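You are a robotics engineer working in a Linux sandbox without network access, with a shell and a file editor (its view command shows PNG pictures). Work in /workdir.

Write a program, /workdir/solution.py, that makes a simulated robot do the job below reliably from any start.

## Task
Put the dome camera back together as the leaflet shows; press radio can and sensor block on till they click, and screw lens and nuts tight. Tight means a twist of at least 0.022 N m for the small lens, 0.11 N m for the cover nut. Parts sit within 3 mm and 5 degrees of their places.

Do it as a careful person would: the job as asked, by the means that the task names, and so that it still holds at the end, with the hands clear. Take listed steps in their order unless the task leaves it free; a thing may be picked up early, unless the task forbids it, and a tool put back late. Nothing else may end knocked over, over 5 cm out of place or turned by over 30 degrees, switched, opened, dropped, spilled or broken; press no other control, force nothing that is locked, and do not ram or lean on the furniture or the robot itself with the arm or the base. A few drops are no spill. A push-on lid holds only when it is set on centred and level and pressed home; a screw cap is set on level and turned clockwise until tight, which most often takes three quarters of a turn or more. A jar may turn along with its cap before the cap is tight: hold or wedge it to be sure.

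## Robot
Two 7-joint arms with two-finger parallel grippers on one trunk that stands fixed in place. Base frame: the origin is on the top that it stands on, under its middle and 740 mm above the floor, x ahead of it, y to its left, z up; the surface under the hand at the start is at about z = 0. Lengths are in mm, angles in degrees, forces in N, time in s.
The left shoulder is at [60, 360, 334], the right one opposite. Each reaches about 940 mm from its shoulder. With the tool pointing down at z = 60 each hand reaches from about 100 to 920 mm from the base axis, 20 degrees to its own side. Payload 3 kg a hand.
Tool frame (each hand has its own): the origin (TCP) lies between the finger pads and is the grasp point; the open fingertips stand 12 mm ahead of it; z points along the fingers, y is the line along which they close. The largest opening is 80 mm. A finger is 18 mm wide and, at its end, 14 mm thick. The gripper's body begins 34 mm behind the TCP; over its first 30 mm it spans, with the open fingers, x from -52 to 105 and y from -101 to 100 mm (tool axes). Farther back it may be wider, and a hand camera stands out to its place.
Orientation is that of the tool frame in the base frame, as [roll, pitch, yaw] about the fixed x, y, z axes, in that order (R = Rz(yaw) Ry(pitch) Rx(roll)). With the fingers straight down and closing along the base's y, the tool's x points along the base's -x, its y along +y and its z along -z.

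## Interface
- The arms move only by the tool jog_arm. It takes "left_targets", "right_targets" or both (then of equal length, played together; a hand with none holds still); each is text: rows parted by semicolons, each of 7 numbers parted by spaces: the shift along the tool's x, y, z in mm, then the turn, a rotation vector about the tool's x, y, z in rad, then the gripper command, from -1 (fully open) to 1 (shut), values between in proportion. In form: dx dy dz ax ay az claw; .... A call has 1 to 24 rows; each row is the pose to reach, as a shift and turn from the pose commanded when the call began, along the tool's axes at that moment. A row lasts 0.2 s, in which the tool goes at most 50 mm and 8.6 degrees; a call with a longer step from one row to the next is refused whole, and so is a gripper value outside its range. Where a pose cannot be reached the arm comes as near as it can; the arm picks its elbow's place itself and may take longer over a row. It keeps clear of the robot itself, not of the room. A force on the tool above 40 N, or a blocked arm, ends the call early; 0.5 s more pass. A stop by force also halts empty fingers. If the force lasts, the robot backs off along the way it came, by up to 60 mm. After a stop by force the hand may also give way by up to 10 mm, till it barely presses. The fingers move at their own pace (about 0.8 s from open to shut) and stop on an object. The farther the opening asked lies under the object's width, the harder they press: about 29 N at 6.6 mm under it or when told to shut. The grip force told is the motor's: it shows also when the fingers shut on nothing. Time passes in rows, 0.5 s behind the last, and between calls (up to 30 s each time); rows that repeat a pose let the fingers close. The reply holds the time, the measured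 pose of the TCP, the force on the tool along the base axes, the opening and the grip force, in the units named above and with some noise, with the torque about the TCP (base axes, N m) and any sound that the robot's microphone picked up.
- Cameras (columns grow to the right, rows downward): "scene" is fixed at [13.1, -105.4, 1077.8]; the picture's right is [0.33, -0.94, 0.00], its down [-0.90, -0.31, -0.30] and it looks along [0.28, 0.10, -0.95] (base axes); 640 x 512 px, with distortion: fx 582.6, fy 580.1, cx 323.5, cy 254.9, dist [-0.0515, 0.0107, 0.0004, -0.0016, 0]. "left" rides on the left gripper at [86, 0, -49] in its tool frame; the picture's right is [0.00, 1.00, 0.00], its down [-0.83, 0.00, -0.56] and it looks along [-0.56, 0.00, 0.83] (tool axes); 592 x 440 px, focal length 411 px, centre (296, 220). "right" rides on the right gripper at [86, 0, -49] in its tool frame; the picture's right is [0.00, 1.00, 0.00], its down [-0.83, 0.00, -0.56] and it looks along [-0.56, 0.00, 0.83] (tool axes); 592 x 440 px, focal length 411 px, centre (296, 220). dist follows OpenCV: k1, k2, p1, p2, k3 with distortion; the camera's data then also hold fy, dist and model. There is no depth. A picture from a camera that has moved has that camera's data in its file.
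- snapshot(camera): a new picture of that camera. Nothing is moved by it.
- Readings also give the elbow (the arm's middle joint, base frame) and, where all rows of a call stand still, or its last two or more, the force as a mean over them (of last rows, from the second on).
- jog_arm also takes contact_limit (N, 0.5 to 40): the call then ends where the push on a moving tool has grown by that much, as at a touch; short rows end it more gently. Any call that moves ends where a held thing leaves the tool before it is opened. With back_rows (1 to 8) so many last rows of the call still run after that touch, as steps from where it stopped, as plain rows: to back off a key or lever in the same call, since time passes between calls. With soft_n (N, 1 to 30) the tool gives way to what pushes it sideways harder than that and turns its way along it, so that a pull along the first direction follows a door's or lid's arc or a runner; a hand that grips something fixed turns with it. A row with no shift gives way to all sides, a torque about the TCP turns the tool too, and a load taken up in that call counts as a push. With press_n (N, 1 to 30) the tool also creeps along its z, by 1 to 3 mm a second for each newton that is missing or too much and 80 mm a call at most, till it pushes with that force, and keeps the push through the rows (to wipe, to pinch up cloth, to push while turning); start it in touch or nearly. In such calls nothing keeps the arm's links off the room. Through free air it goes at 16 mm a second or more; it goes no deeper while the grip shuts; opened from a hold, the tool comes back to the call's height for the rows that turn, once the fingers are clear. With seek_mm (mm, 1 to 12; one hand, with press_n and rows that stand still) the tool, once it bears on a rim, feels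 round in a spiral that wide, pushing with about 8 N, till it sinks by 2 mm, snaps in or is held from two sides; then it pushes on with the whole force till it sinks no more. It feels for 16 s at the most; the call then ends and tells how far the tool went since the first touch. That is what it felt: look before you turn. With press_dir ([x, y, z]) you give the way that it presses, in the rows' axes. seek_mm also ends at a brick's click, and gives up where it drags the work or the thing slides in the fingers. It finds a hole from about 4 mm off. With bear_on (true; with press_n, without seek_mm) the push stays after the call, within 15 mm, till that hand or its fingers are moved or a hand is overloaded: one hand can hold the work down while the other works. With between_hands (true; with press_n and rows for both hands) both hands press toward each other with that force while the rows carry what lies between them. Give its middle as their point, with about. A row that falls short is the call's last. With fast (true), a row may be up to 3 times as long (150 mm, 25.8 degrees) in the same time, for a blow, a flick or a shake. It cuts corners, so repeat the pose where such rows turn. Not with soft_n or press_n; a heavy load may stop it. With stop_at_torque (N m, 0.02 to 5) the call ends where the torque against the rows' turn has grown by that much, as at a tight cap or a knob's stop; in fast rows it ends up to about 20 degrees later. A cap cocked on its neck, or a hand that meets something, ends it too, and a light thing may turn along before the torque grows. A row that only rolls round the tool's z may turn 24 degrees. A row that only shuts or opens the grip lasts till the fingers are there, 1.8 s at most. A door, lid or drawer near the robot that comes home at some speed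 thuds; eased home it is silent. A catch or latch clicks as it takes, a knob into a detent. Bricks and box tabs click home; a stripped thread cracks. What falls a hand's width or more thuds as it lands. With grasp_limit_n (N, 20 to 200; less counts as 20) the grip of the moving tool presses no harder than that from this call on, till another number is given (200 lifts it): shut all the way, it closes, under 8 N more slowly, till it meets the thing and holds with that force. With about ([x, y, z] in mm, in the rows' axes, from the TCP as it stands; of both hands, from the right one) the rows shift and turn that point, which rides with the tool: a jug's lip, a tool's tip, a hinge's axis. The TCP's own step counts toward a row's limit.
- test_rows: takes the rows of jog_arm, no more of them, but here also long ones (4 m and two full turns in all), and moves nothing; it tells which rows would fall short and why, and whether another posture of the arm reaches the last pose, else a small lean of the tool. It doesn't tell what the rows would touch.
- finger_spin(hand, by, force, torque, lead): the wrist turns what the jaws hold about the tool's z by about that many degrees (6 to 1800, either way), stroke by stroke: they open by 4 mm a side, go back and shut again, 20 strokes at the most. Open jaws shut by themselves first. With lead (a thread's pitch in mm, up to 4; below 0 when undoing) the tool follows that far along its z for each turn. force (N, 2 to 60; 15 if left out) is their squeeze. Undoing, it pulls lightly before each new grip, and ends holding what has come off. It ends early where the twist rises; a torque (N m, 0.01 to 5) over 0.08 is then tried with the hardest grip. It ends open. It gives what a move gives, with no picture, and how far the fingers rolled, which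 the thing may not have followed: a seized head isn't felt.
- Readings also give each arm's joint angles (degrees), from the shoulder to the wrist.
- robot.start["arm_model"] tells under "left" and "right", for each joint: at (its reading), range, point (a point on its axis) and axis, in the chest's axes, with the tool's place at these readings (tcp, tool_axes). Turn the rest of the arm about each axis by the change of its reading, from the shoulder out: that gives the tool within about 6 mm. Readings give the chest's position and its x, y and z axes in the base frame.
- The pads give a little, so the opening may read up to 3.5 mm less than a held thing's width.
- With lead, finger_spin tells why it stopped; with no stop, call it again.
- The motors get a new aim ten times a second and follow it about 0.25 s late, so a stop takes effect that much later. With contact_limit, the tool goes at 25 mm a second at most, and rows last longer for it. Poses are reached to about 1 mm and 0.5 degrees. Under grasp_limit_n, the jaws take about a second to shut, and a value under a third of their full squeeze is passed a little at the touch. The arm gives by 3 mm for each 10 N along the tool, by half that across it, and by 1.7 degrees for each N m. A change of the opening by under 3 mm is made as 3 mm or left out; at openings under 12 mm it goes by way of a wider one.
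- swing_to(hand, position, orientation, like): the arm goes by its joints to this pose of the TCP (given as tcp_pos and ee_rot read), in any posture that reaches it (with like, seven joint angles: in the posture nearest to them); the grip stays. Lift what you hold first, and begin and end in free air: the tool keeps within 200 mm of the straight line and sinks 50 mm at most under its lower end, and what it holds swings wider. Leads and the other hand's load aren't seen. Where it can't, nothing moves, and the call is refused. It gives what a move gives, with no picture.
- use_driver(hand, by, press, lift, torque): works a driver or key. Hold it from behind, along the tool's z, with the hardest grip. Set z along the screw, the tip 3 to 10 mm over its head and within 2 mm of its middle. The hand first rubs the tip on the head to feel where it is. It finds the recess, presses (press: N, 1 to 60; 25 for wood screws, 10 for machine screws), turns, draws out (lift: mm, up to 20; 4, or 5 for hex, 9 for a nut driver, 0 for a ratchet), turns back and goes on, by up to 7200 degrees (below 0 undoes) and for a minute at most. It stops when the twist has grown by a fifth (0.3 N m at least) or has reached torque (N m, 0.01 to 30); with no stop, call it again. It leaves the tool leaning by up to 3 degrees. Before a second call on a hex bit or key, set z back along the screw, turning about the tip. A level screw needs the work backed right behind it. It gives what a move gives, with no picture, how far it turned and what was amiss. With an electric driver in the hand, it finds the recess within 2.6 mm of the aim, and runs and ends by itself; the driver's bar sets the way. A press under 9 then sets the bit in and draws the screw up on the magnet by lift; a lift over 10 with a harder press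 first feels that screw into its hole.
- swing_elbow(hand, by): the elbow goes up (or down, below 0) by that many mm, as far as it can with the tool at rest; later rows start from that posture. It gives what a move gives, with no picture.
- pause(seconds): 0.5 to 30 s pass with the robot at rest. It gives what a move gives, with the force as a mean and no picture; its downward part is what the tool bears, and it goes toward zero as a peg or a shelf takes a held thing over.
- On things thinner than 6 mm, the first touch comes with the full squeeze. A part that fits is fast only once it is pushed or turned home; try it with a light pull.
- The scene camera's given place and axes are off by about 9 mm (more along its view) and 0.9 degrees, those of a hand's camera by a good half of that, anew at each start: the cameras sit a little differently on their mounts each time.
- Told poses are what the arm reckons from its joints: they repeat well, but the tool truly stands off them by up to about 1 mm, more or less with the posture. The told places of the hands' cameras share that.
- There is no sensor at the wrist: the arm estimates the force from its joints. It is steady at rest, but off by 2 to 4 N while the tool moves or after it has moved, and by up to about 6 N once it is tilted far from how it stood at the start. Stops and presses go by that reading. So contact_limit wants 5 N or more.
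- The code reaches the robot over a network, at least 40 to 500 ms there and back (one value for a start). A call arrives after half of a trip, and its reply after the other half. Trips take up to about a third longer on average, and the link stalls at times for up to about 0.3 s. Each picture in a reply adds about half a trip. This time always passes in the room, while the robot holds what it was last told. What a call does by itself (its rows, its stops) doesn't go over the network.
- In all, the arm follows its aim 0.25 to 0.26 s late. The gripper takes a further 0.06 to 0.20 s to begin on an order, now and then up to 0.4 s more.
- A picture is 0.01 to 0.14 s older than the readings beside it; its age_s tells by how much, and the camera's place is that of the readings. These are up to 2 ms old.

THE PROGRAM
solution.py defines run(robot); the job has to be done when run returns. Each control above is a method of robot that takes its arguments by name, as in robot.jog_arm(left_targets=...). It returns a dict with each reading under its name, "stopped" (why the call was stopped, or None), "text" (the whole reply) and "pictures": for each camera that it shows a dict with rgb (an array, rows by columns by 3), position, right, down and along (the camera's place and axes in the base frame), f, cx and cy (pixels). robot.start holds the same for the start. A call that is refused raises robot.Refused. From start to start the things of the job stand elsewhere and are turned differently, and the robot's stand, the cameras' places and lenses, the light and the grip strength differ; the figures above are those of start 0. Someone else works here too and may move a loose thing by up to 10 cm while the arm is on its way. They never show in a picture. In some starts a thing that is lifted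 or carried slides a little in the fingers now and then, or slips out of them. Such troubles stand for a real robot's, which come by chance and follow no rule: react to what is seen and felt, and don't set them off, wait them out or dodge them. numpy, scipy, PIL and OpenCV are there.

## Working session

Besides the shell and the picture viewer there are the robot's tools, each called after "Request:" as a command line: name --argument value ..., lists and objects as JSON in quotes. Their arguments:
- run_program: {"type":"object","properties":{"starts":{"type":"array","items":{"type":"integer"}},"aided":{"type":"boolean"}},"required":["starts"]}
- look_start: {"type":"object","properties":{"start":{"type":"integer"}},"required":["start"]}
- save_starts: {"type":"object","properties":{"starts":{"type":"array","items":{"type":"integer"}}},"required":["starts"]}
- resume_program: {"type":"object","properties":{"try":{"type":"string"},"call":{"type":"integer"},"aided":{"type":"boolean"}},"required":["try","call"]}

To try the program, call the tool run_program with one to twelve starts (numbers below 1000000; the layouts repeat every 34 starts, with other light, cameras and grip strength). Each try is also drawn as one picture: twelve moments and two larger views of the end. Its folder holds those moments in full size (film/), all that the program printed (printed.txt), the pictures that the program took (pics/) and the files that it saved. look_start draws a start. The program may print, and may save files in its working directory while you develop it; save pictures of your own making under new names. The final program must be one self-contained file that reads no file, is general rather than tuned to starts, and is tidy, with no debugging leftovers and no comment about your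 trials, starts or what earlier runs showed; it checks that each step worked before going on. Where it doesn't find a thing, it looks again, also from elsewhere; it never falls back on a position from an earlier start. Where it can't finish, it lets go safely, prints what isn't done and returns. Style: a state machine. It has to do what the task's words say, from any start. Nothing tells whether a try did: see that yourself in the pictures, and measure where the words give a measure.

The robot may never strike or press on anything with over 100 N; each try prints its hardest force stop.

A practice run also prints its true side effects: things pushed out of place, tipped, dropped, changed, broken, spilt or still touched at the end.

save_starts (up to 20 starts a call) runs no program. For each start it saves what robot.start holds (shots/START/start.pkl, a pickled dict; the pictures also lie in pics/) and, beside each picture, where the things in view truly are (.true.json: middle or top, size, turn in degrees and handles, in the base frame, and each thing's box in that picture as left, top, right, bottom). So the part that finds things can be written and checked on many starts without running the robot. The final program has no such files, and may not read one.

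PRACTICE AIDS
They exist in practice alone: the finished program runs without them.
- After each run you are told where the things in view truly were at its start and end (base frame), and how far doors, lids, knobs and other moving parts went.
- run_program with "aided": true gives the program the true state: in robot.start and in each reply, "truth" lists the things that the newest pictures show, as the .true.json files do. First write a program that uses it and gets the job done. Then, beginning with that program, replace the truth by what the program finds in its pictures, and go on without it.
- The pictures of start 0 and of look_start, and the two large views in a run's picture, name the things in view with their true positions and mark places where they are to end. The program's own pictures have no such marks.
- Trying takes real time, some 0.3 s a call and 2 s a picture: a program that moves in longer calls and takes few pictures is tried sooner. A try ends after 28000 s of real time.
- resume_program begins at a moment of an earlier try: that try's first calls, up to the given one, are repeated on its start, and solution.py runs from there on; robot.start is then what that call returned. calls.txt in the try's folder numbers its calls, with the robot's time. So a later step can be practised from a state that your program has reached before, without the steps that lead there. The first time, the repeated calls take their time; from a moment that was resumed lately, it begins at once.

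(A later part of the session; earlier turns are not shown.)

```bash
cd /workdir; cat src/a_geom.py src/b_arm.py
```

```text
import math
from functools import cached_property
from itertools import product

import cv2
import numpy as np
from scipy.spatial.transform import Rotation

HANDS = ("left", "right")
X, Y, Z = np.eye(3)


# ---------------------------------------------------------------- geometry

def vec(*values):
    return np.array(values, float)


def norm(v):
    return np.linalg.norm(v, axis=-1)


def unit(v):
    return v / np.maximum(norm(v), 1e-9)[..., None]


def dot(a, b):
    return (a * b).sum(-1)


def wrap(angle, period=360.0):
    return (angle + period / 2) % period - period / 2


def turn(axis, degrees):
    return cv2.Rodrigues(np.asarray(axis, float) * math.radians(degrees))[0]


def rotvec(R):
    return Rotation.from_matrix(R).as_rotvec()


class Pose:
    """A rigid placement: position in mm and a rotation matrix."""

    def __init__(self, p=(0, 0, 0), R=None):
        self.p = np.array(p, float)
        self.R = np.eye(3) if R is None else np.array(R, float)

    def __mul__(self, other):
        return Pose(self.p + self.R @ other.p, self.R @ other.R)

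    def __call__(self, points):
        return np.asarray(points, float) @ self.R.T + self.p

    def inv(self):
        return Pose(-self.R.T @ self.p, self.R.T)

    def shifted(self, by):
        return Pose(self.p + by, self.R)

    def ahead(self, mm):
        return self.shifted(mm * self.R[:, 2])

    def nudged(self, step):
        """Shifted by step[:3] and turned about its own origin by step[3:] (rad), in the parent's axes."""
        return Pose(self.p + step[:3], cv2.Rodrigues(np.array(step[3:6], float))[0] @ self.R)

    def angle_to(self, other):
        return math.degrees(norm(rotvec(self.R.T @ other.R)))

    @property
    def yaw(self):
        return math.degrees(math.atan2(self.R[1, 0] - self.R[0, 1], self.R[0, 0] + self.R[1, 1]))

    @property
    def tilt(self):
        return math.degrees(math.acos(np.clip(self.R[2, 2], -1, 1)))


def flat(x, y, z, yaw=0.0):
    return Pose((x, y, z), turn(Z, yaw))


def pointing_down(yaw=0.0, pitch=0.0):
    """Tool axes with the fingers down; the hand's camera faces along yaw, and pitch lifts it."""
    return turn(Z, yaw) @ turn(Y, pitch) @ np.diag([-1.0, 1.0, -1.0])


def grid(xs, ys, zs):
    return np.stack(np.meshgrid(xs, ys, zs, indexing="ij"), -1).reshape(-1, 3).astype(float)


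# ---------------------------------------------------------------- arm model

UPPER_ARM, FOREARM, ELBOW_STEP, WRIST_STEP, HAND_LENGTH = 316.0, 384.0, 82.5, 88.0, 207.0
FINGERTIP = 12.0

# Balls (x, y, z, radius) that cover the gripper's body and the wrist, in tool axes.
HAND_BALLS = np.vstack([
    np.c_[grid([-9, 9], np.linspace(-89, 89, 12), [-47]), np.full(24, 13.5)],
    np.c_[grid([0], np.linspace(-78, 78, 7), [-76]), np.full(7, 26.0)],
    np.c_[grid([-42], [-10, 10], [-52, -72]), np.full(4, 13.0)],
    np.c_[grid([0], [-68, 68], [-130]), np.full(2, 30.0)],
    [[88, 0, -52, 20], [72, 0, -72, 14], [50, 0, -88, 14], [0, 0, -138, 47], [0, 0, -192, 48], [0, 0, -242, 48]]])


def finger_balls(gap):
    """Balls that cover both fingers at this opening, in tool axes."""
    rows = [(4, 8.5, 3.6), (10, 8.5, 3.6), (4, 2, 4), (11, 2, 4), (5, -6, 5), (13, -6, 5),
            (6, -16, 6), (16, -16, 6), (7, -27, 7), (19, -27, 7)]
    return np.array([(x * (9.5 - r), side * (gap / 2 + y), z, r)
                     for y, z, r in rows for x in (-1, 0, 1) for side in (-1, 1)])


def signed_angle(axis, a, b):
    return np.degrees(np.arctan2(dot(np.cross(a, b), axis), dot(a, b)))


class Arm:
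    """Forward and closed-form inverse kinematics of one arm, and the balls that cover it."""

    def __init__(self, model, chest):
        self.at = np.array(model["at"], float)
        self.range = np.array(model["range"], float)
        self.points = chest(model["point"])
        self.axes = unit(np.array(model["axis"]) @ chest.R.T)
        self.tool = chest * Pose(model["tcp"], Rotation.from_matrix(np.array(model["tool_axes"]).T).as_matrix())
        self.shoulder = self.points[0]
        self.side = float(np.sign(self.axes[0, 2]))
        self.zero = self.at - self._angles(list(self.axes), self.tool.R[:, 0])

    @staticmethod
    def _angles(axes, tool_x):
        chain = [X, *axes, tool_x]
        return np.stack([signed_angle(chain[i + 1], chain[i], chain[i + 2]) for i in range(7)], -1)

    def frames(self, q):
        """Joint points, joint axes, TCP and tool axes for each row of joint angles."""
        change = np.radians(np.atleast_2d(q) - self.at)
        R, t = np.tile(np.eye(3), (len(change), 1, 1)), np.zeros((len(change), 3))
        points, axes = [], []
        for i in range(7):
            points.append(R @ self.points[i] + t)
            axes.append(R @ self.axes[i])
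            R = R @ Rotation.from_rotvec(change[:, i, None] * self.axes[i]).as_matrix()
            t = points[-1] - R @ self.points[i]
        return np.stack(points, 1), np.stack(axes, 1), R @ self.tool.p + t, R @ self.tool.R

    def pose(self, q):
        _, _, p, R = self.frames(q)
        return Pose(p[0], R[0])

    def postures(self, pose, margin=4.0):
        """Joint angles that reach the pose, spread over the arm's redundancy."""
        along = pose.R[:, 2]
        hub = pose.p - HAND_LENGTH * along
        first = unit(np.cross(along, np.cross(hub - self.shoulder, along)))
        swivel = np.radians(np.r_[0.01, 3:360:6.0])[:, None]
        out = np.cos(swivel) * first + np.sin(swivel) * np.cross(along, first)
        out = np.vstack([out, out])
        branch = np.repeat([1.0, -1.0], len(swivel))
        reach = hub - WRIST_STEP * out - self.shoulder
        span, w, wrist_axis = norm(reach), unit(reach), np.cross(out, along)
        a, b = math.hypot(UPPER_ARM, ELBOW_STEP), math.hypot(FOREARM, ELBOW_STEP)
        with np.errstate(invalid="ignore", divide="ignore"):
            alpha = np.arccos((a * a + span ** 2 - b * b) / (2 * a * span)) + math.atan(ELBOW_STEP / UPPER_ARM)
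            beta = np.arccos((b * b + span ** 2 - a * a) / (2 * b * span)) + math.atan(ELBOW_STEP / FOREARM)
            lean = dot(w, wrist_axis)
            e1 = unit(wrist_axis - lean[:, None] * w)
            c = -lean / np.tan(beta) / np.sqrt(1 - lean ** 2)
            m = c[:, None] * e1 + (branch * np.sqrt(1 - c * c))[:, None] * np.cross(w, e1)
        upper = np.cos(alpha)[:, None] * w - np.sin(alpha)[:, None] * m
        fore = np.cos(beta)[:, None] * w + np.sin(beta)[:, None] * m
        found = []
        for flip in (1, -1):
            axes = [self.side * Z, flip * unit(np.cross(Z, upper)), self.side * upper, np.cross(w, m),
                    self.side * fore, wrist_axis, self.side * along]
            middle = self.range.mean(1)
            found.append(middle + wrap(self._angles(axes, pose.R[:, 0]) + self.zero - middle))
        q = np.vstack(found)
        q = q[np.isfinite(q).all(1)]
        return q[self.slack(q) >= margin]

    def slack(self, q):
        """Degrees left to the nearest joint stop."""
        return np.minimum(q - self.range[:, 0], self.range[:, 1] - q).min(-1)

    def balls(self, q, carried=HAND_BALLS):
        """Centres and radii of balls over the trunk end, the forearm and what rides on the tool."""
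        P, W, tcp, R = self.frames(q)
        shoulder, elbow, wrist = P[:, 0], P[:, 3], P[:, 4]
        upper, fore, aside = self.side * W[:, 2], self.side * W[:, 4], self.side * W[:, 5]
        bar = unit(np.cross(fore, np.cross(aside, fore)))
        links = [(shoulder - drop * Z, r) for drop, r in ((320, 80), (280, 72), (240, 66), (200, 62), (160, 60), (120, 60), (70, 60))]
        links += [(shoulder + s * W[:, 1], 58) for s in (-62, 0, 62)]
        links += [(shoulder + s * upper, 58) for s in (70, 130, 190, 250)]
        links += [(elbow + s * W[:, 3], 55) for s in (-56, 0, 56)]
        links += [(wrist - s * fore + t * bar, r) for s, t, r in
                  ((300, 0, 57), (235, 0, 56), (180, 45, 44), (130, 75, 36), (75, 85, 34), (0, 75, 50), (0, 0, 52))]
        centres = np.concatenate([np.stack([c for c, _ in links], 1),
                                  tcp[:, None] + carried[:, :3] @ R.transpose(0, 2, 1)], 1)
        return centres, np.r_[[r for _, r in links], carried[:, 3]]


TRUNK_END, FOREARM_END = slice(0, 12), slice(19, None)
```

```bash
cd /workdir; cat src/g_drive.py
```

```text
# ---------------------------------------------------------------- driving the robot

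FULL_GAP = 80.0
MOST_ROWS, MOST_ROLL = 24, 23.0
GAZE = unit(vec(-0.5624, 0, 0.8269))
GIVEN_MOUNT = Pose((86, 0, -49), np.c_[Y, np.cross(GAZE, Y), GAZE])


class Setback(Exception):
    """A step did not go as planned."""


class Refusal(Setback):
    """The robot would not make a move."""


def camera_pose(picture):
    axes = np.c_[picture["right"], picture["down"], picture["along"]]
    return Pose(picture["position"], Rotation.from_matrix(axes).as_matrix())


def aimed_at(target, distance, R):
    """The tool pose with these axes whose camera looks at the target from that distance."""
    return Pose(target - R @ (distance * GAZE + GIVEN_MOUNT.p), R)


def rolling(start, end, start_z=0.0, end_z=0.0):
    """Steps that roll the tool from one angle to another, and move it along its z meanwhile."""
    count = max(1, math.ceil(abs(end - start) / MOST_ROLL))
    return [flat(0, 0, z, angle) for z, angle in np.linspace((start_z, start), (end_z, end), count + 1)[1:]]


class Body:
    """The robot with its newest readings and the sounds that it has heard."""

    def __init__(self, robot):
        self.robot, self.reading, self.heard = robot, robot.start, ""
        chest = Pose(self.reading["chest position"], np.array(self.reading["chest axes"]).T)
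        self.hands = [Hand(self, name, Arm(self.reading["arm_model"][name], chest)) for name in HANDS]

    def other(self, hand):
        return self.hands[hand is self.hands[0]]

    def call(self, control, **arguments):
        """Runs a control and tells why it was stopped, if it was."""
        try:
            self.reading = getattr(self.robot, control)(**arguments)
        except self.robot.Refused as refusal:
            raise Refusal(str(refusal)) from None
        self.heard += str(self.reading.get("heard") or "")
        return self.reading["stopped"]

    def picture(self, camera):
        return self.robot.snapshot(camera=camera)["pictures"][camera]

    def overview(self):
        """The scene camera's picture, freed of its distortion."""
        picture = self.picture("scene")
        given, ideal = (np.array([[picture["f"], 0, picture["cx"]], [0, fy, picture["cy"]], [0, 0, 1]])
                        for fy in (picture.get("fy", picture["f"]), picture["f"]))
        rgb = cv2.undistort(picture["rgb"], given, np.array(picture.get("dist", np.zeros(5)), float), None, ideal)
        return View({**picture, "rgb": rgb}, camera_pose(picture), Pose(), FULL_GAP)


class Hand:
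    """One arm with its gripper and camera. held is the part in the fingers, posed in tool axes.

    offset shifts the places told with this hand's pictures into the frame that both hands share.
    """

    def __init__(self, body, name, arm):
        self.body, self.name, self.arm = body, name, arm
        self.mount, self.cast, self.offset = GIVEN_MOUNT, np.zeros(2), np.zeros(3)
        self.opening, self.held = FULL_GAP, None
        self.biases, self.bias = [], np.zeros(3)

    def read(self, key):
        return np.array(self.body.reading[f"{self.name}_{key}"], float)

    @property
    def pose(self):
        R = Rotation.from_euler("xyz", self.read("ee_rot"), degrees=True).as_matrix()
        return Pose(self.read("tcp_pos") + self.bias + self.offset, R)

    @property
    def q(self):
        return self.read("joint angles")

    @property
    def gap(self):
        return float(self.read("finger_gap"))

    def jog(self, steps, openings=None, **options):
        """Goes through the steps, each a Pose in the tool's present axes, with an opening for each or the present one."""
        openings = openings or [self.opening] * len(steps)
        self.opening = openings[-1]
        rows = "; ".join(" ".join(f"{value:.4f}" for value in (*step.p, *rotvec(step.R), 1 - 2 * opening / FULL_GAP))
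                         for step, opening in zip(steps, openings))
        return self.body.call("jog_arm", **{f"{self.name}_targets": rows}, **options)

    def move(self, goal, stride=40.0, **options):
        """Goes straight to the goal by so many mm a row; tells why it stopped short, if it did."""
        change = self.pose.inv() * goal
        spin = rotvec(change.R)
        count = max(1, math.ceil(max(norm(change.p) / stride, math.degrees(norm(spin)) / 8)))
        steps = [Pose(share * change.p, cv2.Rodrigues(share * spin)[0]) for share in np.arange(count + 1) / count]
        for first in range(0, count, MOST_ROWS):
            stopped = self.jog([steps[first].inv() * step for step in steps[first + 1:first + 1 + MOST_ROWS]], **options)
            if stopped:
                return stopped
        return None

    def go(self, goal, stride=40.0, **options):
        stopped = self.move(goal, stride, **options)
        if stopped:
            raise Setback(f"the {self.name} hand was stopped: {stopped}")

    def grip(self, opening, **options):
        self.jog([Pose()], [float(np.clip(opening, 0, FULL_GAP))], **options)

    def settle(self):
        self.body.call("pause", seconds=0.5)

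    def roll_left(self):
        """Degrees of clockwise roll that bring the wrist to the middle of its range."""
        return self.arm.side * (self.arm.range[6].mean() - self.q[6])

    def roll(self, degrees, **options):
        return self.jog(rolling(0, degrees), **options)

    def stroke(self, back, forth, opening, sink, **options):
        """Opens the fingers, rolls back, shuts them and rolls forth clockwise, which sinks the tool by so many mm."""
        away = [Pose(), *rolling(0, -back, 0, -sink)]
        home = [away[-1], *rolling(-back, forth - back, -sink, 0)]
        return self.jog(away + home, [opening] * len(away) + [0] * len(home), **options)

    def wiggle(self, radius, twist):
        """Spirals out to the radius and back to the middle under a light push, twisting by so many degrees meanwhile."""
        spiral = [flat(*(radius * min(1, 0.3 + row / 14) * turn(Z, 55 * row) @ X)[:2], 1.6, twist * math.sin(0.55 * row))
                  for row in range(20)]
        self.jog([flat(0, 0, 1.6), *spiral, flat(0, 0, 1.6)])

    def swing(self, q):
        pose = self.arm.pose(q)
        stopped = self.body.call("swing_to", hand=self.name, position=pose.p.tolist(), like=np.asarray(q).tolist(),
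                                 orientation=Rotation.from_matrix(pose.R).as_euler("xyz", degrees=True).tolist())
        if stopped:
            raise Setback(f"the {self.name} arm was stopped: {stopped}")

    def look(self):
        self.settle()
        picture = self.body.picture(self.name)
        tool = camera_pose(picture) * GIVEN_MOUNT.inv()
        self.biases.append(tool.p - self.read("tcp_pos"))
        self.bias = np.median(self.biases, 0)
        return View(picture, tool.shifted(self.offset), self.mount, self.gap, self.cast)
```

```bash
cd /workdir; cat src/h_plan.py
```

```text
# ---------------------------------------------------------------- moving through the room

PARKED = vec(35, -40, 0, 85, 0, 100, 0)
ASIDE = vec(0, -40, 0, 100, 0, 90, 0)
HEADROOM = 12.0
ARM_SPACING = 36.0
# Room wanted on the way: to the camera post, the furniture, the parts below, the other arm and the arm itself.
WAY_MARGINS = vec(38, 8, 8, 8, 8)
LIFTING = vec(0, -14, 0, -10, 0, 8, 0)


def outfit(gap, held=None):
    """Balls over the hand, its fingers and the Thing that they hold, in tool axes."""
    balls = [HAND_BALLS, finger_balls(gap)]
    if held:
        skin = held.pose(held.kind.skin[::1 + len(held.kind.skin) // 60])
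        balls.append(np.c_[skin, np.full(len(skin), 2.0)])
    return np.vstack(balls)


def placed_balls(pose, balls):
    return np.c_[pose(balls[:, :3]), balls[:, 3]]


class Pilot:
    """Finds postures and ways that keep clear of the room and of the robot itself, and takes them."""

    def __init__(self, body, room):
        self.body, self.room, self.refused = body, room, []

    def leeway(self, hand, q, balls, other_q=PARKED, airborne=True):
        """For each posture, the room that is left as in WAY_MARGINS; an airborne hand has to stay above all parts."""
        centres, radii = hand.arm.balls(q, balls)
        others, other_radii = self.body.other(hand).arm.balls(other_q)
        high = slice(7, None if airborne else len(radii) - len(balls))
        return np.column_stack([
            *(self.room.furniture_distances(centres[:, 7:]) - radii[7:]).min(2),
            (centres[:, high, 2] - radii[high]).min(1) - self.room.ceiling(),
            ball_gaps(centres[:, 10:], radii[10:], others, other_radii) - ARM_SPACING,
            ball_gaps(centres[:, FOREARM_END], radii[FOREARM_END], centres[:, TRUNK_END], radii[TRUNK_END])])

    def posture(self, hand, pose):
        """(cost, joint angles) of the easiest free posture for the pose, or None."""
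        q = hand.arm.postures(pose)
        cost = (np.abs(q[:, 2]) + np.abs(q[:, 4]) + 8 * np.maximum(0, 15 - hand.arm.slack(q))
                + 0.15 * np.abs(q - hand.q).max(1, initial=0))
        for refused in self.refused:
            cost += 300 * (np.abs(q - refused).max(1, initial=0) < 20)
        easiest = np.argsort(cost)[:48:2]
        if not len(easiest):
            return None
        leeway = self.leeway(hand, q[easiest], HAND_BALLS, airborne=False).min(1)
        cost = np.where(leeway > 4, cost[easiest] + 4 * np.maximum(0, 30 - leeway), np.inf)
        return (cost.min(), q[easiest][cost.argmin()]) if np.isfinite(cost.min()) else None

    def nearest_posture(self, hand, pose, like, balls):
        q = hand.arm.postures(pose)
        q = q[np.argsort(np.abs(q - like).sum(1))[:8]]
        if len(q):
            q = q[(np.abs(q - like).max(1) < 75) & (self.leeway(hand, q, balls).min(1) > 3)]
        return q[0] if len(q) else None

    def above(self, pose, balls, up=Z):
        """The pose drawn back along up until the balls clear all parts."""
        lowest = (pose(balls[:, :3])[:, 2] - balls[:, 3]).min()
        return pose.shifted(up * max(0.0, self.room.ceiling() + HEADROOM - lowest) / up[2])

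    def rise(self, hand, up=Z):
        pose = hand.pose
        goal = self.above(pose, outfit(hand.gap, hand.held), up)
        if norm(goal.p - pose.p) > 3:
            hand.go(goal, stride=25 if hand.held else 40)

    def route(self, hand, goal):
        """Postures that lead to the goal by free, straight moves of the joints."""
        balls, other_q, start = outfit(hand.gap, hand.held), self.body.other(hand).q, hand.q

        margins = np.minimum(WAY_MARGINS, self.leeway(hand, np.array([start, goal]), balls, other_q).min(0) - 1)

        def free(a, b):
            return (self.leeway(hand, np.linspace(a, b, 3 + int(np.abs(a - b).max() / 4)), balls, other_q) > margins).all()

        if free(start, goal):
            return [goal]
        chance = np.random.default_rng(len(self.refused))
        for spread in np.linspace(0, 55, 300):
            via = start + chance.uniform(0.3, 0.7) * (goal - start) + min(1.0, 0.15 + spread / 8) * LIFTING
            via += spread * chance.normal(size=7)
            if hand.arm.slack(via) > 6 and free(via, via) and free(start, via) and free(via, goal):
                return [via, goal]
        raise Setback(f"the {hand.name} arm finds no free way")

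    def follow(self, hand, start, end):
        """Swings from one posture to the next; where that is refused, by halves, and short stretches in a line."""
        try:
            hand.swing(end)
        except Refusal:
            if np.abs(end - start).max() < 16:
                hand.go(hand.arm.pose(end))
            else:
                self.follow(hand, start, (start + end) / 2)
                self.follow(hand, (start + end) / 2, end)

    def swing(self, hand, q):
        if np.abs(hand.q - q).max() > 0.3:
            self.rise(hand)
            for posture in self.route(hand, q):
                self.follow(hand, hand.q, posture)
            if norm(hand.pose.p - hand.arm.pose(q).p) > 15 or hand.pose.angle_to(hand.arm.pose(q)) > 5:
                raise Setback(f"the {hand.name} arm fell short")

    def travel(self, hand, q):
        """Parks the other arm and takes this one to the posture."""
        other = self.body.other(hand)
        if np.abs(other.q - PARKED).max() > 8:
            self.swing(other, PARKED)
        try:
            self.swing(hand, q)
        except Setback:
            self.refused.append(q)
            raise

    def viewpoint(self, hands, target, distance, yaws=range(0, 360, 30), pitches=(34, 20, 48, 6)):
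        """(hand, posture) that best looks at the target, or None; the first yaw and pitch are preferred."""
        options = [(2 * abs(pitch - pitches[0]) + 0.3 * abs(wrap(yaw - yaws[0], 180)), hand, yaw, pitch)
                   for hand in hands for yaw in yaws for pitch in pitches]
        best_cost, best = np.inf, None
        for penalty, hand, yaw, pitch in sorted(options, key=lambda option: option[0]):
            pose = aimed_at(target, distance, pointing_down(yaw, pitch))
            found = penalty < best_cost and self.posture(hand, pose)
            if found and penalty + found[0] < best_cost and self.leeway(hand, found[1], outfit(FULL_GAP)).min() > 4:
                best_cost, best = penalty + found[0], (hand, found[1])
        return best


def ball_gaps(centres, radii, others, other_radii):
    squares = dot(centres, centres)[:, :, None] + dot(others, others)[:, None] - 2 * centres @ others.transpose(0, 2, 1)
    return (np.sqrt(np.maximum(squares, 0)) - radii[:, None] - other_radii).min((1, 2))


# ---------------------------------------------------------------- choosing grasps

PICK_PLAY, RELEASE_PLAY = 10.0, 7.0
PITCHES = (0, 12, -12, 24, -24, 36, 48)


class Station:
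    """A tool pose near the work, with the free pose above it and the posture there."""

    def __init__(self, cost, pose, hover, q):
        self.cost, self.pose, self.hover, self.q = cost, pose, hover, q

    @property
    def up(self):
        return unit(self.hover.p - self.pose.p + 1e-3 * Z)


class Plan:
    """How one hand takes a part and where it puts it: in its place (direct), or down on the mat for a better grasp.

    setting is the tool's pitch at which the held part stands upright.
    """

    def __init__(self, cost, hand, width, pick, put, direct, setting=0.0):
        self.cost, self.hand, self.width, self.pick, self.put = cost, hand, width, pick, put
        self.direct, self.setting = direct, setting


class Grasps:
    """Chooses among the ways to take a part; failed lists tool poses at which that went wrong."""

    def __init__(self, pilot):
        self.pilot, self.room, self.failed = pilot, pilot.room, []

    def station(self, hand, pose, gap, thing, held=None):
        """A Station at the pose if the hand fits there with this opening; thing itself is no obstacle."""
        def clearance(at):
            return self.room.clearance(placed_balls(at, outfit(gap)), without=thing)

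        room = clearance(pose)
        found = room > 0.2 and self.pilot.posture(hand, pose)
        if not found:
            return None
        balls, closing = outfit(gap, held), pose.R[:, 1]
        for up in (unit(Z - closing * closing[2]), -pose.R[:, 2]):
            hover = self.pilot.above(pose, balls, up)
            q = self.pilot.nearest_posture(hand, hover, found[1], balls)
            if q is not None and all(clearance(pose.shifted(mm * up)) > 0.2 for mm in (12, 30)):
                failures = sum(norm(pose.p - other.p) < 10 and abs(closing @ other.R[:, 1]) > 0.92 for other in self.failed)
                return Station(found[0] + 8 * max(0.0, 4 - room) + 300 * failures, pose, hover, q)
        return None

    def direct(self, thing, goal, hands):
        """The best Plan that takes an upright part straight to the goal, or None."""
        kind, best = thing.kind, None
        upright = flat(*thing.pose.p, thing.pose.yaw)
        for hand in hands:
            puts = {}
            for jaw, width in kind.closings(kind.jaws):
                grip = Pose((0, 0, kind.tips + FINGERTIP), pointing_down(jaw - 90))
                pick = self.station(hand, upright * grip, width + PICK_PLAY, thing)
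                for spin in range(0, 360, kind.symmetry or 15) if pick else ():
                    key = (jaw + spin) % 360, width
                    if key not in puts:
                        puts[key] = self.station(hand, goal * flat(0, 0, 0, spin) * grip, width + RELEASE_PLAY, thing,
                                                 Thing(kind, grip.inv()))
                    put = puts[key]
                    cost = pick.cost + 1.5 * put.cost + 0.1 * np.abs(pick.q - put.q).max() if put else np.inf
                    if cost < (best.cost if best else np.inf):
                        best = Plan(cost, hand, width, pick, put, True)
        return best

    def holds(self, thing):
        """(cost, tool axes, width, pitch, pitch for setting down) for ways to take a part however it lies."""
        kind, pose, found = thing.kind, thing.pose, []
        if not kind.symmetry and pose.tilt > LEVEL_ENOUGH:
            pose = pose * flat(0, 0, 0, math.degrees(math.atan2(pose.R[2, 1], pose.R[2, 0])))
        closings = kind.closings((0, 90, *kind.jaws))
        for (jaw, width), skew, roll in product(closings, (0, 20, -20) if len(closings) == 4 or pose.tilt > 60 else (0,), (0, 14, -14)):
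            closing = pose.R @ turn(Z, jaw) @ X
            slope = math.degrees(math.asin(np.clip(closing[2], -1, 1)))
            if abs(slope - roll) > 26 or (roll and abs(slope) > 40):
                continue
            level = pointing_down(math.degrees(math.atan2(closing[1], closing[0])) - 90 + skew) @ turn(X, -roll)
            span = width + 0.3 * (abs(skew) / 20 * max(kind.section[:2]) + abs(slope - roll) / 20 * kind.height)
            lean = float(signed_angle(level[:, 1], -level[:, 2], pose.R[:, 2] - level[:, 1] * (level[:, 1] @ pose.R[:, 2])))
            for pitch in PITCHES:
                setting = float(np.clip(wrap(pitch - lean), min(PITCHES), max(PITCHES)))
                left = abs(wrap(pitch - lean) - setting)
                cost = 0.8 * abs(pitch) + 3 * abs(slope - roll) + abs(roll) + 4 * abs(skew)
                if left < kind.tipping - 10 or pose.tilt > 135:
                    found.append((cost + 0.4 * abs(setting) + 2 * left, level @ turn(Y, pitch), span, pitch, setting))
                if 60 < pose.tilt:
                    found.append((cost + 260, level @ turn(Y, pitch), span, pitch, pitch))
        return sorted(found, key=lambda hold: hold[0])

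    def seat_pads(self, thing, R, width, swivel):
        """The tool pose with these axes that has most of the part between the pads and keeps the fingertips off
        the ground, both now and after the hand has pitched by swivel; None if there is none."""
        kind, (_, _, z0, z1) = thing.kind, thing.kind.section
        spine = thing.pose(np.linspace((0, 0, z0), (0, 0, z1), 15))
        tcps = spine.mean(0) + grid([0, -3, 3, -6, 6], [0], np.arange(3, -17, -1.0)) @ R.T
        local = (spine - tcps[:, None]) @ R
        overlap = (z1 - z0) * np.mean((np.abs(local[..., 0]) < 8) & (np.abs(local[..., 2] - 1) < 10.5), 1)
        outer = (width + PICK_PLAY) / 2 + 14
        tips = tcps[:, None] + grid([-9, 9], [-outer, -width / 2, width / 2, outer], [FINGERTIP]) @ R.T
        upright = R @ turn(Y, swivel) @ R.T
        fits = (self.room.ground_distance(tips).min(1) > 1.2) & (overlap > min(4, (z1 - z0) / 2))
        fits &= (tips @ upright[2]).min(1) > (thing.pose(kind.skin) @ upright[2]).min() + 1
        if kind.stepped:
            fits &= thing.pose.inv()(tips)[..., 2].min(1) > z0 + 0.8
        merit = np.where(fits, overlap - 0.25 * norm(local.mean(1)), -np.inf)
        return Pose(tcps[merit.argmax()], R) if fits.any() else None

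    def setting_down(self, hand, held, width, pitch, thing):
        """The Station for setting the held part down on a free spot of the mat, or None."""
        for spot in self.room.free_spots(held.kind.radius, thing)[:6]:
            stations = []
            for yaw in range(0, 360, 30):
                R = pointing_down(yaw, pitch)
                pose = held.kind.resting(R @ held.pose.R, spot, MAT_TOP) * held.pose.inv()
                stations.append(self.station(hand, pose, width + PICK_PLAY, thing, held))
            if any(stations):
                return min(filter(None, stations), key=lambda station: station.cost)
        return None

    def fetch(self, thing, hands):
        """The best Plan that takes a part as it lies and stands it up on the mat, or None."""
        picks = []
        for penalty, R, width, pitch, setting in self.holds(thing):
            if picks and penalty > min(pick[0] for pick in picks) - 25:
                break
            tool = self.seat_pads(thing, R, width, setting - pitch)
            for hand in hands if tool else ():
                pick = self.station(hand, tool, width + PICK_PLAY, thing)
                picks += [(penalty + pick.cost, hand, pick, width, setting)] if pick else []
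        for cost, hand, pick, width, setting in sorted(picks, key=lambda pick: pick[0])[:5]:
            put = self.setting_down(hand, Thing(thing.kind, pick.pose.inv() * thing.pose), width, setting, thing)
            if put:
                return Plan(cost + put.cost, hand, width, pick, put, False, setting)
        return None

    def plan(self, thing, goal, hands, detour):
        """The best Plan, where going by the mat costs detour more, or None."""
        direct = self.direct(thing, goal, hands) if thing.pose.tilt < LEVEL_ENOUGH else None
        if direct and direct.cost < detour + 20:
            return direct
        fetch = self.fetch(thing, hands)
        return fetch if fetch and not (direct and direct.cost < fetch.cost + detour) else direct
```

```bash
cd /workdir; sed -n 1,290p src/i_job.py
```

```text
# ---------------------------------------------------------------- calibrating the hands' cameras

# Views of the dome base as (yaw, pitch, distance, offset of the aim).
CALIBRATION_VIEWS = ((-45, 34, 230, (0, 0)), (-45, 0, 215, (20, 20)), (45, 10, 215, (-20, 20)),
                     (-135, 10, 215, (20, -20)), (135, 15, 215, (-20, -20)), (-90, 50, 225, (0, 0)))


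def find_base(view):
    """(likeness, pose) of the dome base's rim, which stands near the middle of the mat."""
    mat = np.argwhere(cv2.blur(view.colours["mat"], (15, 15)) > 0.9)[:, ::-1]
    middle = np.median(view.on_level(mat, MAT_TOP), 0) if len(mat) else np.zeros(3)
    spots = view.on_level(hue_peaks(BASE, view)[:12], MAT_TOP)
    found = [sought(BASE_RIM, view, Pose(spot), 45) for spot in (middle, *spots)]
    return max(found, key=lambda pair: pair[0] - max(0.0, norm(pair[1].p - middle) - 120) / 500)


def calibrated(views, base):
    """(mount, pose of the base, support) that make all views of the dome base agree."""
    seen = []
    for view in views:
        depths = [base.shifted(depth * view.camera.R[:, 2]) for depth in range(-18, 19, 2)]
        _, pose = max((sought(BASE_RIM, view, pose, 48) for pose in depths), key=lambda pair: pair[0])
        if not seen:
            base = Pose(base.p, spun_to_keys(BASE, view, pose).R)
        seen.append(Fit(BASE.shape, [view], Pose(pose.p, base.R), (5, 5, 8, 0, 0, 2), (4, 3, 2, 2)).pose.p)
    rows = np.vstack([*(np.c_[-view.tool.R, np.eye(3)] for view in views), vec(0, 0, 0, 0, 0, 3)])
    shift, place = np.linalg.lstsq(rows, np.r_[np.ravel(seen), 3 * MAT_TOP], rcond=None)[0].reshape(2, 3)
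    mount, base = GIVEN_MOUNT.shifted(shift), Pose(place, base.R)

    def placed(x, view):
        return base.nudged(np.r_[x[6:9], 0, 0, x[9]]), view.tool * mount.nudged(x[:6])

    x, support, _ = fit_edges(BASE.shape, views, placed, (5, 5, 5, 0.01, 0.01, 0.01, 5, 5, 0.3, 0.02), (5, 4, 3, 2, 2))
    return mount.nudged(x[:6]), placed(x, views[0])[0], support


# ---------------------------------------------------------------- the job

# Where the hands look for parts, about the dome base: at first, and when one is missing.
SURVEY_SPOTS = ((110, 330), (-160, 290), (-170, 90), (110, 110), (110, -110), (-170, -90), (-160, -290), (110, -330))
SEARCH_SPOTS = [(x, y) for x in (-30, -250, 170) for y in (-430, -210, 0, 210, 430)]
TOUCH, CLICK_FORCES = 6.0, (22.0, 30.0)
SEATED = 2.0
WIGGLES = (1.3, 2.3)
STROKE, STROKE_PLAY = 230.0, 5.5
MOST_SETBACKS = 10


class Attempt:
    """How far the work on one part has come.

    placed: it has been let go on the assembly. fast: it has clicked or is tight. sighted: the assembly has been
    seen anew for it. turned: the degrees that it has been screwed on by.
    """

    def __init__(self):
        self.setbacks = self.stagings = self.turned = 0
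        self.placed = self.fast = self.sighted = False


class Job:
    """A state machine: each state is a method that returns the next one, or raises a Setback."""

    def __init__(self, robot):
        self.body, self.room = Body(robot), Room()
        self.pilot = Pilot(self.body, self.room)
        self.grasps = Grasps(self.pilot)
        self.steps, self.attempt = list(STEPS), Attempt()
        self.uncalibrated = list(self.body.hands)
        self.thing = self.plan = self.views = None
        self.doubted = []

    def run(self):
        state = self.wake
        while state and self.attempt.setbacks < MOST_SETBACKS + 6:
            state = self.advance(state)
        for step in self.steps:
            print(f"Not done: {step.kind.name}")

    def advance(self, state):
        try:
            return state()
        except Setback as setback:
            print(f"Setback: {setback}")
            self.attempt.setbacks += 1
            return self.recover

    @property
    def step(self):
        return self.steps[0]

    @property
    def hand(self):
        return self.plan.hand

    @property
    def host(self):
        return next(thing for thing in self.room.fitted if thing.kind is self.step.host)

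    @property
    def landmark(self):
        """The topmost of the large parts of the assembly."""
        return [thing for thing in self.room.fitted if thing.kind in (BASE, MAINBOARD, COVER)][-1]

    @property
    def goal(self):
        return self.host.pose * self.step.place

    def around(self, *without):
        return [thing.body for thing in self.room.fitted if thing not in without]

    def carried(self, view):
        return [(hand.held.kind.shape, view.tool * hand.held.pose) for hand in self.body.hands if hand.held]

    def look_at(self, target, distance, hands=None, **directions):
        """(hand, view) of the target from above, or None where no hand can take one."""
        found = self.pilot.viewpoint(hands or self.body.hands, target, distance, **directions)
        if not found:
            return None
        self.pilot.travel(*found)
        return found[0], found[0].look()

    # Getting to know the scene

    def wake(self):
        for hand in self.body.hands:
            self.pilot.swing(hand, ASIDE)
        return self.locate

    def locate(self):
        view = self.body.overview()
        view.cast = colour_cast([view])
        likeness, pose = find_base(view)
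        if likeness < 0.2:
            raise Setback("the dome base is not in sight")
        self.room.board, self.room.fitted = pose, [Thing(BASE, pose)]
        self.uncalibrated = list(self.body.hands)
        return self.calibrate

    def calibrate(self):
        hand, base = self.uncalibrated[0], self.room.fitted[0]
        hand.mount, hand.offset = GIVEN_MOUNT, np.zeros(3)
        mirror = np.sign(hand.arm.shoulder[1])
        looks = [self.look_at(base.pose.p + (*aim, 17), distance, [hand], yaws=[mirror * yaw + change for change in (0, 20, -20)],
                              pitches=[pitch, pitch - 12]) for yaw, pitch, distance, aim in CALIBRATION_VIEWS]
        views = [view for _, view in filter(None, looks)]
        if len(views) < 4:
            raise Setback(f"the {hand.name} camera cannot view the dome base")
        hand.cast = colour_cast(views)
        for view in views:
            view.cast = hand.cast
        mount, pose, support = calibrated(views, base.pose)
        first = len(self.uncalibrated) == len(HANDS)
        if support < 0.5 or not (first or norm(base.pose.p - pose.p) < 6):
            raise Setback(f"the {hand.name} camera's views of the dome base disagree")
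        if first:
            base.pose = flat(*pose.p[:2], MAT_TOP, pose.yaw)
            self.room.board = Pose(base.pose.p)
        hand.mount, hand.offset = mount, base.pose.p - pose.p
        self.uncalibrated.remove(hand)
        return self.calibrate if self.uncalibrated else self.survey

    def note(self, view):
        """Adds the parts in the view to the known loose ones."""
        wanted = [step.kind for step in self.steps]
        things = spot_things(view, dict.fromkeys(wanted), self.room)
        for thing in things:
            thing.score -= 0.25 * sum(kind is thing.kind and norm(spot - thing.middle[:2]) < 12 for kind, spot in self.doubted)
        self.room.loose = sifted(self.room.loose + things, wanted)

    def scan(self, target, **directions):
        look = self.look_at(target, 330, **directions)
        if look:
            self.note(look[1])

    def survey(self):
        for x, y in SURVEY_SPOTS:
            self.scan(self.room.board((x, y, 0)))
        return self.choose

    def candidates(self):
        return sorted((thing for thing in self.room.loose if thing.kind is self.step.kind), key=lambda thing: -thing.score)

    def search(self):
        """Looks for the missing part, first where it was last."""
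        spots = self.room.board([(x, y, 0) for x, y in (*SURVEY_SPOTS, *SEARCH_SPOTS)])
        if self.thing:
            last = self.thing.middle * (1, 1, 0)
            spots = [last, *sorted(spots, key=lambda spot: norm(spot - last))]
        for spot in spots:
            self.scan(spot, yaws=[yaw + 45 * self.attempt.setbacks for yaw in range(0, 360, 30)])
            if self.candidates():
                return self.choose
        self.doubted = []
        raise Setback(f"the {self.step.kind.name} is not in sight")

    def sight(self, view, thing, guess=None, hiding=()):
        """Corrects the place of the whole assembly by where the view shows this part of it; tells whether it does."""
        fit = sighting(thing.kind, view, guess or thing.pose, [*self.around(thing), *self.carried(view), *hiding])
        seen = fit.count > 100 and fit.support > (0.45 if thing.kind in (MAINBOARD, LINER) else 0.33)
        if seen:
            self.room.move_assembly(thing.pose, fit.pose)
        return seen

    def relocate(self):
        """Looks for the assembly from higher up, since it is not seen where it stood."""
        landmark, before = self.landmark, self.landmark.pose
        look = self.look_at(landmark.middle, 340, [self.hand], yaws=[yaw + 45 * self.attempt.setbacks for yaw in range(0, 360, 30)])
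        if not look:
            raise Setback("the hand cannot look at the assembly")
        view = look[1]
        _, guess = max((sought(landmark.kind.shape, view, before * flat(0, 0, 0, yaw), 120, self.carried(view))
                        for yaw in range(-45, 46, 3)), key=lambda pair: pair[0])
        if not (self.sight(view, landmark) or self.sight(view, landmark, guess)):
            raise Setback("the assembly is not in sight")
        self.attempt.sighted = norm(landmark.pose.p - before.p) < 10 and landmark.pose.angle_to(before) < 10
        if self.hand.held:
            return self.carry if self.attempt.sighted else self.stage
        return self.inspect

    # Taking a part

    def choose(self):
        if not self.steps:
            return self.finish
        if not self.candidates():
            return self.search
        self.thing = self.candidates()[0]
        return self.inspect

    def recognised(self, thing):
        """Puts the Thing in the place of the one looked for; tells whether it is convincing and of the kind wanted."""
        self.room.loose = [other for other in self.room.loose if other is not self.thing]
        if thing.score >= CONVINCING:
            self.room.loose.append(thing)
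            if thing.kind is self.step.kind:
                self.thing = thing
                return True
        self.doubted.append((self.step.kind, self.thing.middle[:2]))
        return False

    def rivals(self, thing):
        """The kinds still to come that may be taken for this doubtful Thing."""
        kinds = dict.fromkeys(step.kind for step in self.steps if thing.score < 0.9 and step.kind is not thing.kind)
        return [kind for kind in kinds if kind.hue == thing.kind.hue and 0.75 < kind.radius / thing.kind.radius < 1.33]

    def make_plan(self, hands):
        plan = self.grasps.plan(self.thing, self.goal, hands, 180 + 400 * self.attempt.stagings)
        if not plan:
            raise Setback(f"no grasp fits the {self.step.kind.name}")
        self.plan = plan

    def inspect(self):
        kind, spot = self.step.kind, self.thing.middle
        look = self.look_at(spot, 165 + 1.1 * kind.radius, pitches=(22, 34, 10, 48, 0, -12)) or self.look_at(spot, 280)
        if not look:
            raise Setback(f"no hand can look at the {kind.name}")
        hand, view = look
        self.views = [view]
        thing = identify(kind, self.views, spot, self.room, 14, self.around())
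        if thing.score > 0.7 * CONVINCING and (thing.pose.tilt > 0.1 or thing.score < 0.8):
            yaw = Pose(R=view.tool.R @ pointing_down()).yaw
            look = self.look_at(thing.middle, 165 + 1.1 * kind.radius, [hand], pitches=(0, 10, -12, 22),
                                yaws=[yaw + change for change in (60, -60, 90, -90, 35, -35, 130, -130)])
            self.views += [look[1]] if look else []
            thing = identify(kind, self.views, thing.middle, self.room, 6, self.around())
        rivals = [identify(rival, self.views, thing.middle, self.room, 6, self.around()) for rival in self.rivals(thing)]
        if not self.recognised(max([thing, *rivals], key=lambda option: credit(option, self.room) + 0.1 * (option is thing))):
            return self.search
        self.make_plan(self.body.hands)
        return self.preview if kind is COVER and self.plan.direct else self.approach

    def preview(self):
        """Sights the assembly with the hand still empty, before a part that will hide it."""
        self.pilot.travel(self.hand, self.plan.put.q)
        self.attempt.sighted = self.sight(self.hand.look(), self.host) or self.attempt.sighted
        return self.approach if self.attempt.sighted else self.relocate

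    def approach(self):
        """Looks once more from right above the grasp."""
        self.pilot.travel(self.hand, self.plan.pick.q)
        self.views = [self.views[0], self.hand.look()]
        things = refined(self.step.kind, self.views, self.thing.pose, self.room, self.around())
        thing = max(things, key=lambda thing: credit(thing, self.room))
        if thing.pose.tilt < 0.1:
            thing = slid(thing.kind, self.views[-1:], thing.pose, self.around())
        if not self.recognised(rated(thing.kind, self.views[-1:], thing.pose, self.around())):
            return self.search
```

```bash
cd /workdir; sed -n 290,560p src/i_job.py
```

```text
            return self.search
        self.make_plan([self.hand])
        return self.pick

    def pick(self):
        hand, plan, station, kind = self.hand, self.plan, self.plan.pick, self.step.kind
        if np.abs(hand.q - station.q).max() > 10:
            self.pilot.travel(hand, station.q)
        hand.opening = min(FULL_GAP, plan.width + PICK_PLAY)
        hand.go(station.hover)
        hand.go(station.pose.shifted(26 * station.up), stride=15)
        for height, stride in ((6, 5), (0, 3)):
            touched = hand.move(station.pose.shifted(height * station.up), stride, contact_limit=TOUCH)
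            if touched and norm(hand.pose.p - station.pose.p) > 2.5:
                self.grasps.failed.append(station.pose)
                self.note(self.views[0])
                raise Setback(f"the fingers met something beside the {kind.name}")
        hand.settle()
        held = hand.pose.inv() * self.thing.pose
        if kind.soft:
            hand.grip(plan.width + 4)
        hand.grip(plan.width - 1.2 if kind.soft else 0, grasp_limit_n=200)
        if not plan.width - (5 if plan.direct else 14) < hand.gap < plan.width + (2 if plan.direct else 6):
            self.grasps.failed.append(station.pose)
            raise Setback(f"the fingers did not close on the {kind.name}")
        squared = (station.pose.inv() * flat(*self.thing.pose.p, self.thing.pose.yaw)).R if plan.direct else held.R
        hand.held = Thing(kind, Pose(held.p * (1, not plan.direct, 1), squared))
        self.room.loose = [other for other in self.room.loose if other is not self.thing]
        if self.attempt.placed and self.step.thread:
            return self.screw
        self.attempt.placed = False
        hand.go(hand.pose.shifted(10 * station.up), stride=4)
        self.pilot.rise(hand, station.up)
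        return self.carry

    def gripping(self, hand):
        return hand.gap > min(hand.held.kind.section[:2]) - 6

    def check_hold(self):
        if not self.gripping(self.hand):
            raise Setback(f"the {self.step.kind.name} has left the fingers")

    def carry(self):
        self.check_hold()
        self.pilot.travel(self.hand, self.plan.put.q)
        self.check_hold()
        return self.align if self.plan.direct else self.set_down

    def stage(self):
        """Changes the plan to setting the held part down, on a free spot or else where it lay."""
        plan = self.plan
        plan.put = self.grasps.setting_down(self.hand, self.hand.held, plan.width, plan.setting, None) or plan.pick
        plan.direct = False
        return self.carry

    def unhand(self):
        hand = self.hand
        if hand.held:
            self.thing, hand.held = Thing(hand.held.kind, hand.pose * hand.held.pose), None

    def withdraw(self, hand, play, up=Z):
        hand.grip(max(hand.gap, min(hand.gap, self.plan.width) + play))
        hand.go(hand.pose.shifted(12 * up), stride=5)
        self.pilot.rise(hand, up)
        hand.grip(FULL_GAP)

    def bare(self, view, spot, radius):
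        """Whether nothing but mat shows round the spot."""
        span = np.arange(-radius - 8, radius + 8, 2.0)
        points = spot + grid(span, span, [0])
        shown = view.shows(points, self.carried(view) + self.around()).reshape(len(span), -1)
        points = points[(cv2.erode(np.uint8(shown), np.ones((9, 9))).ravel() > 0) & (norm(points - spot) < radius)]
        return not len(points) or np.sum(view.sample(view.project(points), view.colours["mat"]) < 0.5) < 15

    def set_down(self):
        hand, station = self.hand, self.plan.put
        spot = (station.pose * hand.held.pose)(hand.held.kind.middle) * (1, 1, 0) + MAT_TOP * Z
        if station is not self.plan.pick and not self.bare(hand.look(), spot, hand.held.kind.radius + 14):
            self.room.taken_spots.append(spot)
            return self.stage
        hand.go(station.pose.shifted(14 * station.up), stride=20)
        hand.move(station.pose.shifted(-3 * Z), stride=3, contact_limit=5)
        self.unhand()
        self.room.loose.append(self.thing)
        self.attempt.stagings += 1
        self.attempt.setbacks += self.attempt.stagings > 3
        self.withdraw(hand, PICK_PLAY + 4, station.up)
        return self.inspect if self.attempt.setbacks < MOST_SETBACKS else self.finish

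    # Fitting a part

    def sight_held(self, view, hand):
        """Corrects the held part's pose, which may have slid along the fingers; tells whether it shows there."""
        held = hand.held
        fit = max((Fit(held.kind.shape, [view], view.tool * held.pose.shifted(slide * Z), (0.04, 0.2, 1, 0, 0.05, 0.5),
                       (5, 4, 3, 2), axes=view.tool.R) for slide in np.arange(-3, 9, 1.5)), key=lambda fit: fit.support)
        if fit.support > 0.38:
            held.pose = view.tool.inv() * fit.pose
        return fit.support > 0.38

    def seat(self):
        """The tool pose that has the held part in its place, turned as near as may be to how it is held now."""
        held, goal = self.hand.held, self.goal
        spin = (goal.inv() * self.hand.pose * held.pose).yaw
        spin -= wrap(spin, held.kind.symmetry) if held.kind.symmetry else 0
        return goal * flat(0, 0, 0, spin) * held.pose.inv()

    def height(self):
        """How far the held part is above its place."""
        return self.hand.pose.p[2] - self.seat().p[2]

    def align(self):
        hand = self.hand
        hand.go(self.seat().shifted((self.step.entry + 10) * Z), stride=20)
        view = hand.look()
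        if not self.sight_held(view, hand):
            raise Setback(f"the {self.step.kind.name} does not sit in the fingers as it should")
        if not self.sight(view, self.host) and not self.attempt.sighted:
            return self.relocate
        hand.go(self.seat().shifted((self.step.entry + 6.5) * Z), stride=5)
        for lift in (5, 3.5, 2):
            miss = self.seat().shifted((self.step.entry + lift) * Z).p - hand.pose.p
            hand.go(hand.pose.shifted(miss * (0.5, 0.5, 1)))
        return self.insert

    def sink(self):
        """Lowers the held part till it bears on something; tells whether it has come down to its landing."""
        hand, step = self.hand, self.step
        depth = self.height() - step.landing + (4.0 if step.thread else 0.5 if step.kind.soft else 1.5)
        hand.move(hand.pose.shifted(-max(depth, 0.0) * Z), stride=1.8, contact_limit=TOUCH)
        self.check_hold()
        return self.height() < step.landing + SEATED

    def insert(self):
        """Sinks the part into its place; where it catches, eases it in by wider and wider circles."""
        hand, step, self.body.heard = self.hand, self.step, ""
        landed = self.sink()
        for radius in WIGGLES:
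            if not landed:
                hand.wiggle(radius, math.degrees(0.5 * radius / step.kind.radius))
                landed = self.sink()
            if not landed and self.sight_held(hand.look(), hand):
                landed = self.height() < step.landing + SEATED
        if not landed and self.attempt.setbacks >= 2:
            hand.jog([Pose()] * 2, press_n=8, seek_mm=3)
            landed = self.sink()
        if not landed and self.height() > min(step.entry - 4, 9):
            raise Setback(f"the {step.kind.name} does not go into its place")
        if step.thread and self.height() < step.landing - 3:
            raise Setback(f"the {step.kind.name} has missed its thread")
        self.room.move_assembly(self.seat(), Pose(hand.pose.p, self.seat().R))
        return self.click if step.clicks else self.screw if step.thread else self.release

    def click(self):
        for force in CLICK_FORCES:
            self.hand.jog([Pose()] * 10, press_n=force)
            if "snap" in self.body.heard:
                break
        self.hand.jog([Pose()] * 5, press_n=3)
        self.attempt.fast = "snap" in self.body.heard or self.height() < 0.6
        if not self.attempt.fast:
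            raise Setback(f"the {self.step.kind.name} did not click home")
        return self.release

    def screw(self):
        """Runs the part down its thread with a light grip, to just short of its seat."""
        hand, thread, attempt = self.hand, self.step.thread, self.attempt
        self.unhand()
        attempt.placed = True
        hand.grip(self.plan.width + STROKE_PLAY)
        hand.roll(hand.roll_left())
        while attempt.turned < 360 * thread.turns - 50:
            forth = min(STROKE, 360 * thread.turns - 30 - attempt.turned)
            stopped = hand.stroke(min(STROKE / 2 - hand.roll_left(), STROKE + 20), forth, self.plan.width + STROKE_PLAY,
                                  thread.pitch * forth / 360, grasp_limit_n=20)
            attempt.turned += forth
            if stopped or hand.gap < self.plan.width - 4:
                raise Setback(f"the {self.step.kind.name} does not run down its thread")
        return self.tighten

    def tighten(self):
        """Turns till the twist has risen twice running, with the jaws closing along the rim to keep off the middle."""
        hand, thread, risen = self.hand, self.step.thread, 0
        outward = self.goal.p - self.host.pose.p
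        for _ in range(7):
            if not risen:
                hand.grip(self.plan.width + STROKE_PLAY, grasp_limit_n=200)
                roll = hand.roll_left() - 45
                hand.roll(roll + wrap(signed_angle(Z, outward * (1, 1, 0), hand.pose.R[:, 1]) + 45 - roll, 180))
            stopped = self.body.call("finger_spin", hand=hand.name, by=90, force=thread.squeeze, torque=thread.twist,
                                     lead=thread.pitch)
            risen = risen + 1 if "twist" in (stopped or "") else 0
            if risen == 2:
                self.attempt.fast = True
                return self.release
        raise Setback(f"the {self.step.kind.name} does not get tight")

    def release(self):
        self.unhand()
        self.attempt.placed = True
        self.withdraw(self.hand, RELEASE_PLAY)
        return self.verify

    def verify(self):
        """Looks whether the part sits in its place; one that is only near it is taken again."""
        view, step, attempt = self.hand.look(), self.step, self.attempt
        self.sight(view, self.landmark, hiding=[self.thing.body])
        place = self.goal * flat(0, 0, 0, (self.goal.inv() * self.thing.pose).yaw)
        if step.thread:
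            place.p[:2] = self.thing.pose.p[:2]
        thing = found_over(place, step, view, self.around())
        offset, seen = place.inv() * thing.pose, thing.score > 0.45
        home = offset.p[2] < 2.5 and norm(offset.p[:2]) < 2.2
        if attempt.fast if (step.clicks or step.thread) and (home or not seen) else seen and home:
            self.room.fitted.append(thing if seen else Thing(step.kind, place))
            self.steps.pop(0)
            self.attempt, self.thing, self.doubted = Attempt(), None, []
            return self.choose
        attempt.fast, attempt.placed = False, seen
        self.thing = Thing(step.kind, thing.pose.shifted(max(0.0, step.landing - offset.p[2]) * Z * bool(step.thread)))
        if not seen:
            self.room.loose.append(self.thing)
            raise Setback(f"the {step.kind.name} is not at its place")
        put = self.plan.put
        pose = Pose(self.thing.pose.p + (step.kind.tips + FINGERTIP) * Z, put.pose.R)
        self.plan.pick = Station(0, pose, pose.shifted((put.hover.p[2] - pose.p[2]) * Z), put.q)
        attempt.setbacks += 1
        return self.pick if attempt.setbacks < MOST_SETBACKS else self.finish

    # Trouble and the end

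    def recover(self):
        """Gets the hands into free air and decides where to go on."""
        attempt, lost = self.attempt, False
        for hand in self.body.hands:
            if hand.held and not (self.gripping(hand) and (not hand.held.kind.soft or self.sight_held(hand.look(), hand))):
                self.thing = Thing(hand.held.kind, self.room.rest(hand.held.kind, np.eye(3), hand.pose.p), CONVINCING)
                self.room.loose.append(self.thing)
                hand.held, lost = None, True
            if hand.held or hand.gap > FULL_GAP - 1:
                self.pilot.rise(hand)
            else:
                self.withdraw(hand, RELEASE_PLAY)
        if self.plan and self.hand.held:
            if attempt.setbacks > MOST_SETBACKS + 1:
                return self.abandon
            return self.carry if attempt.setbacks % 2 and attempt.setbacks < MOST_SETBACKS else self.stage
        if attempt.setbacks >= MOST_SETBACKS:
            return self.finish
        if self.uncalibrated:
            return self.wake
        return self.verify if attempt.placed else self.inspect if lost else self.choose

    def abandon(self):
        """Lowers a part that cannot be taken anywhere till it bears on what is below, and lets go of it."""
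        self.hand.move(self.hand.pose.shifted(-self.hand.pose.p[2] * Z), stride=4, contact_limit=TOUCH)
        self.unhand()
        self.withdraw(self.hand, PICK_PLAY)
        return self.finish

    def finish(self):
        self.attempt.setbacks = max(self.attempt.setbacks, MOST_SETBACKS)
        for hand in self.body.hands:
            self.pilot.swing(hand, PARKED)
        return None


def run(robot):
    Job(robot).run()
```

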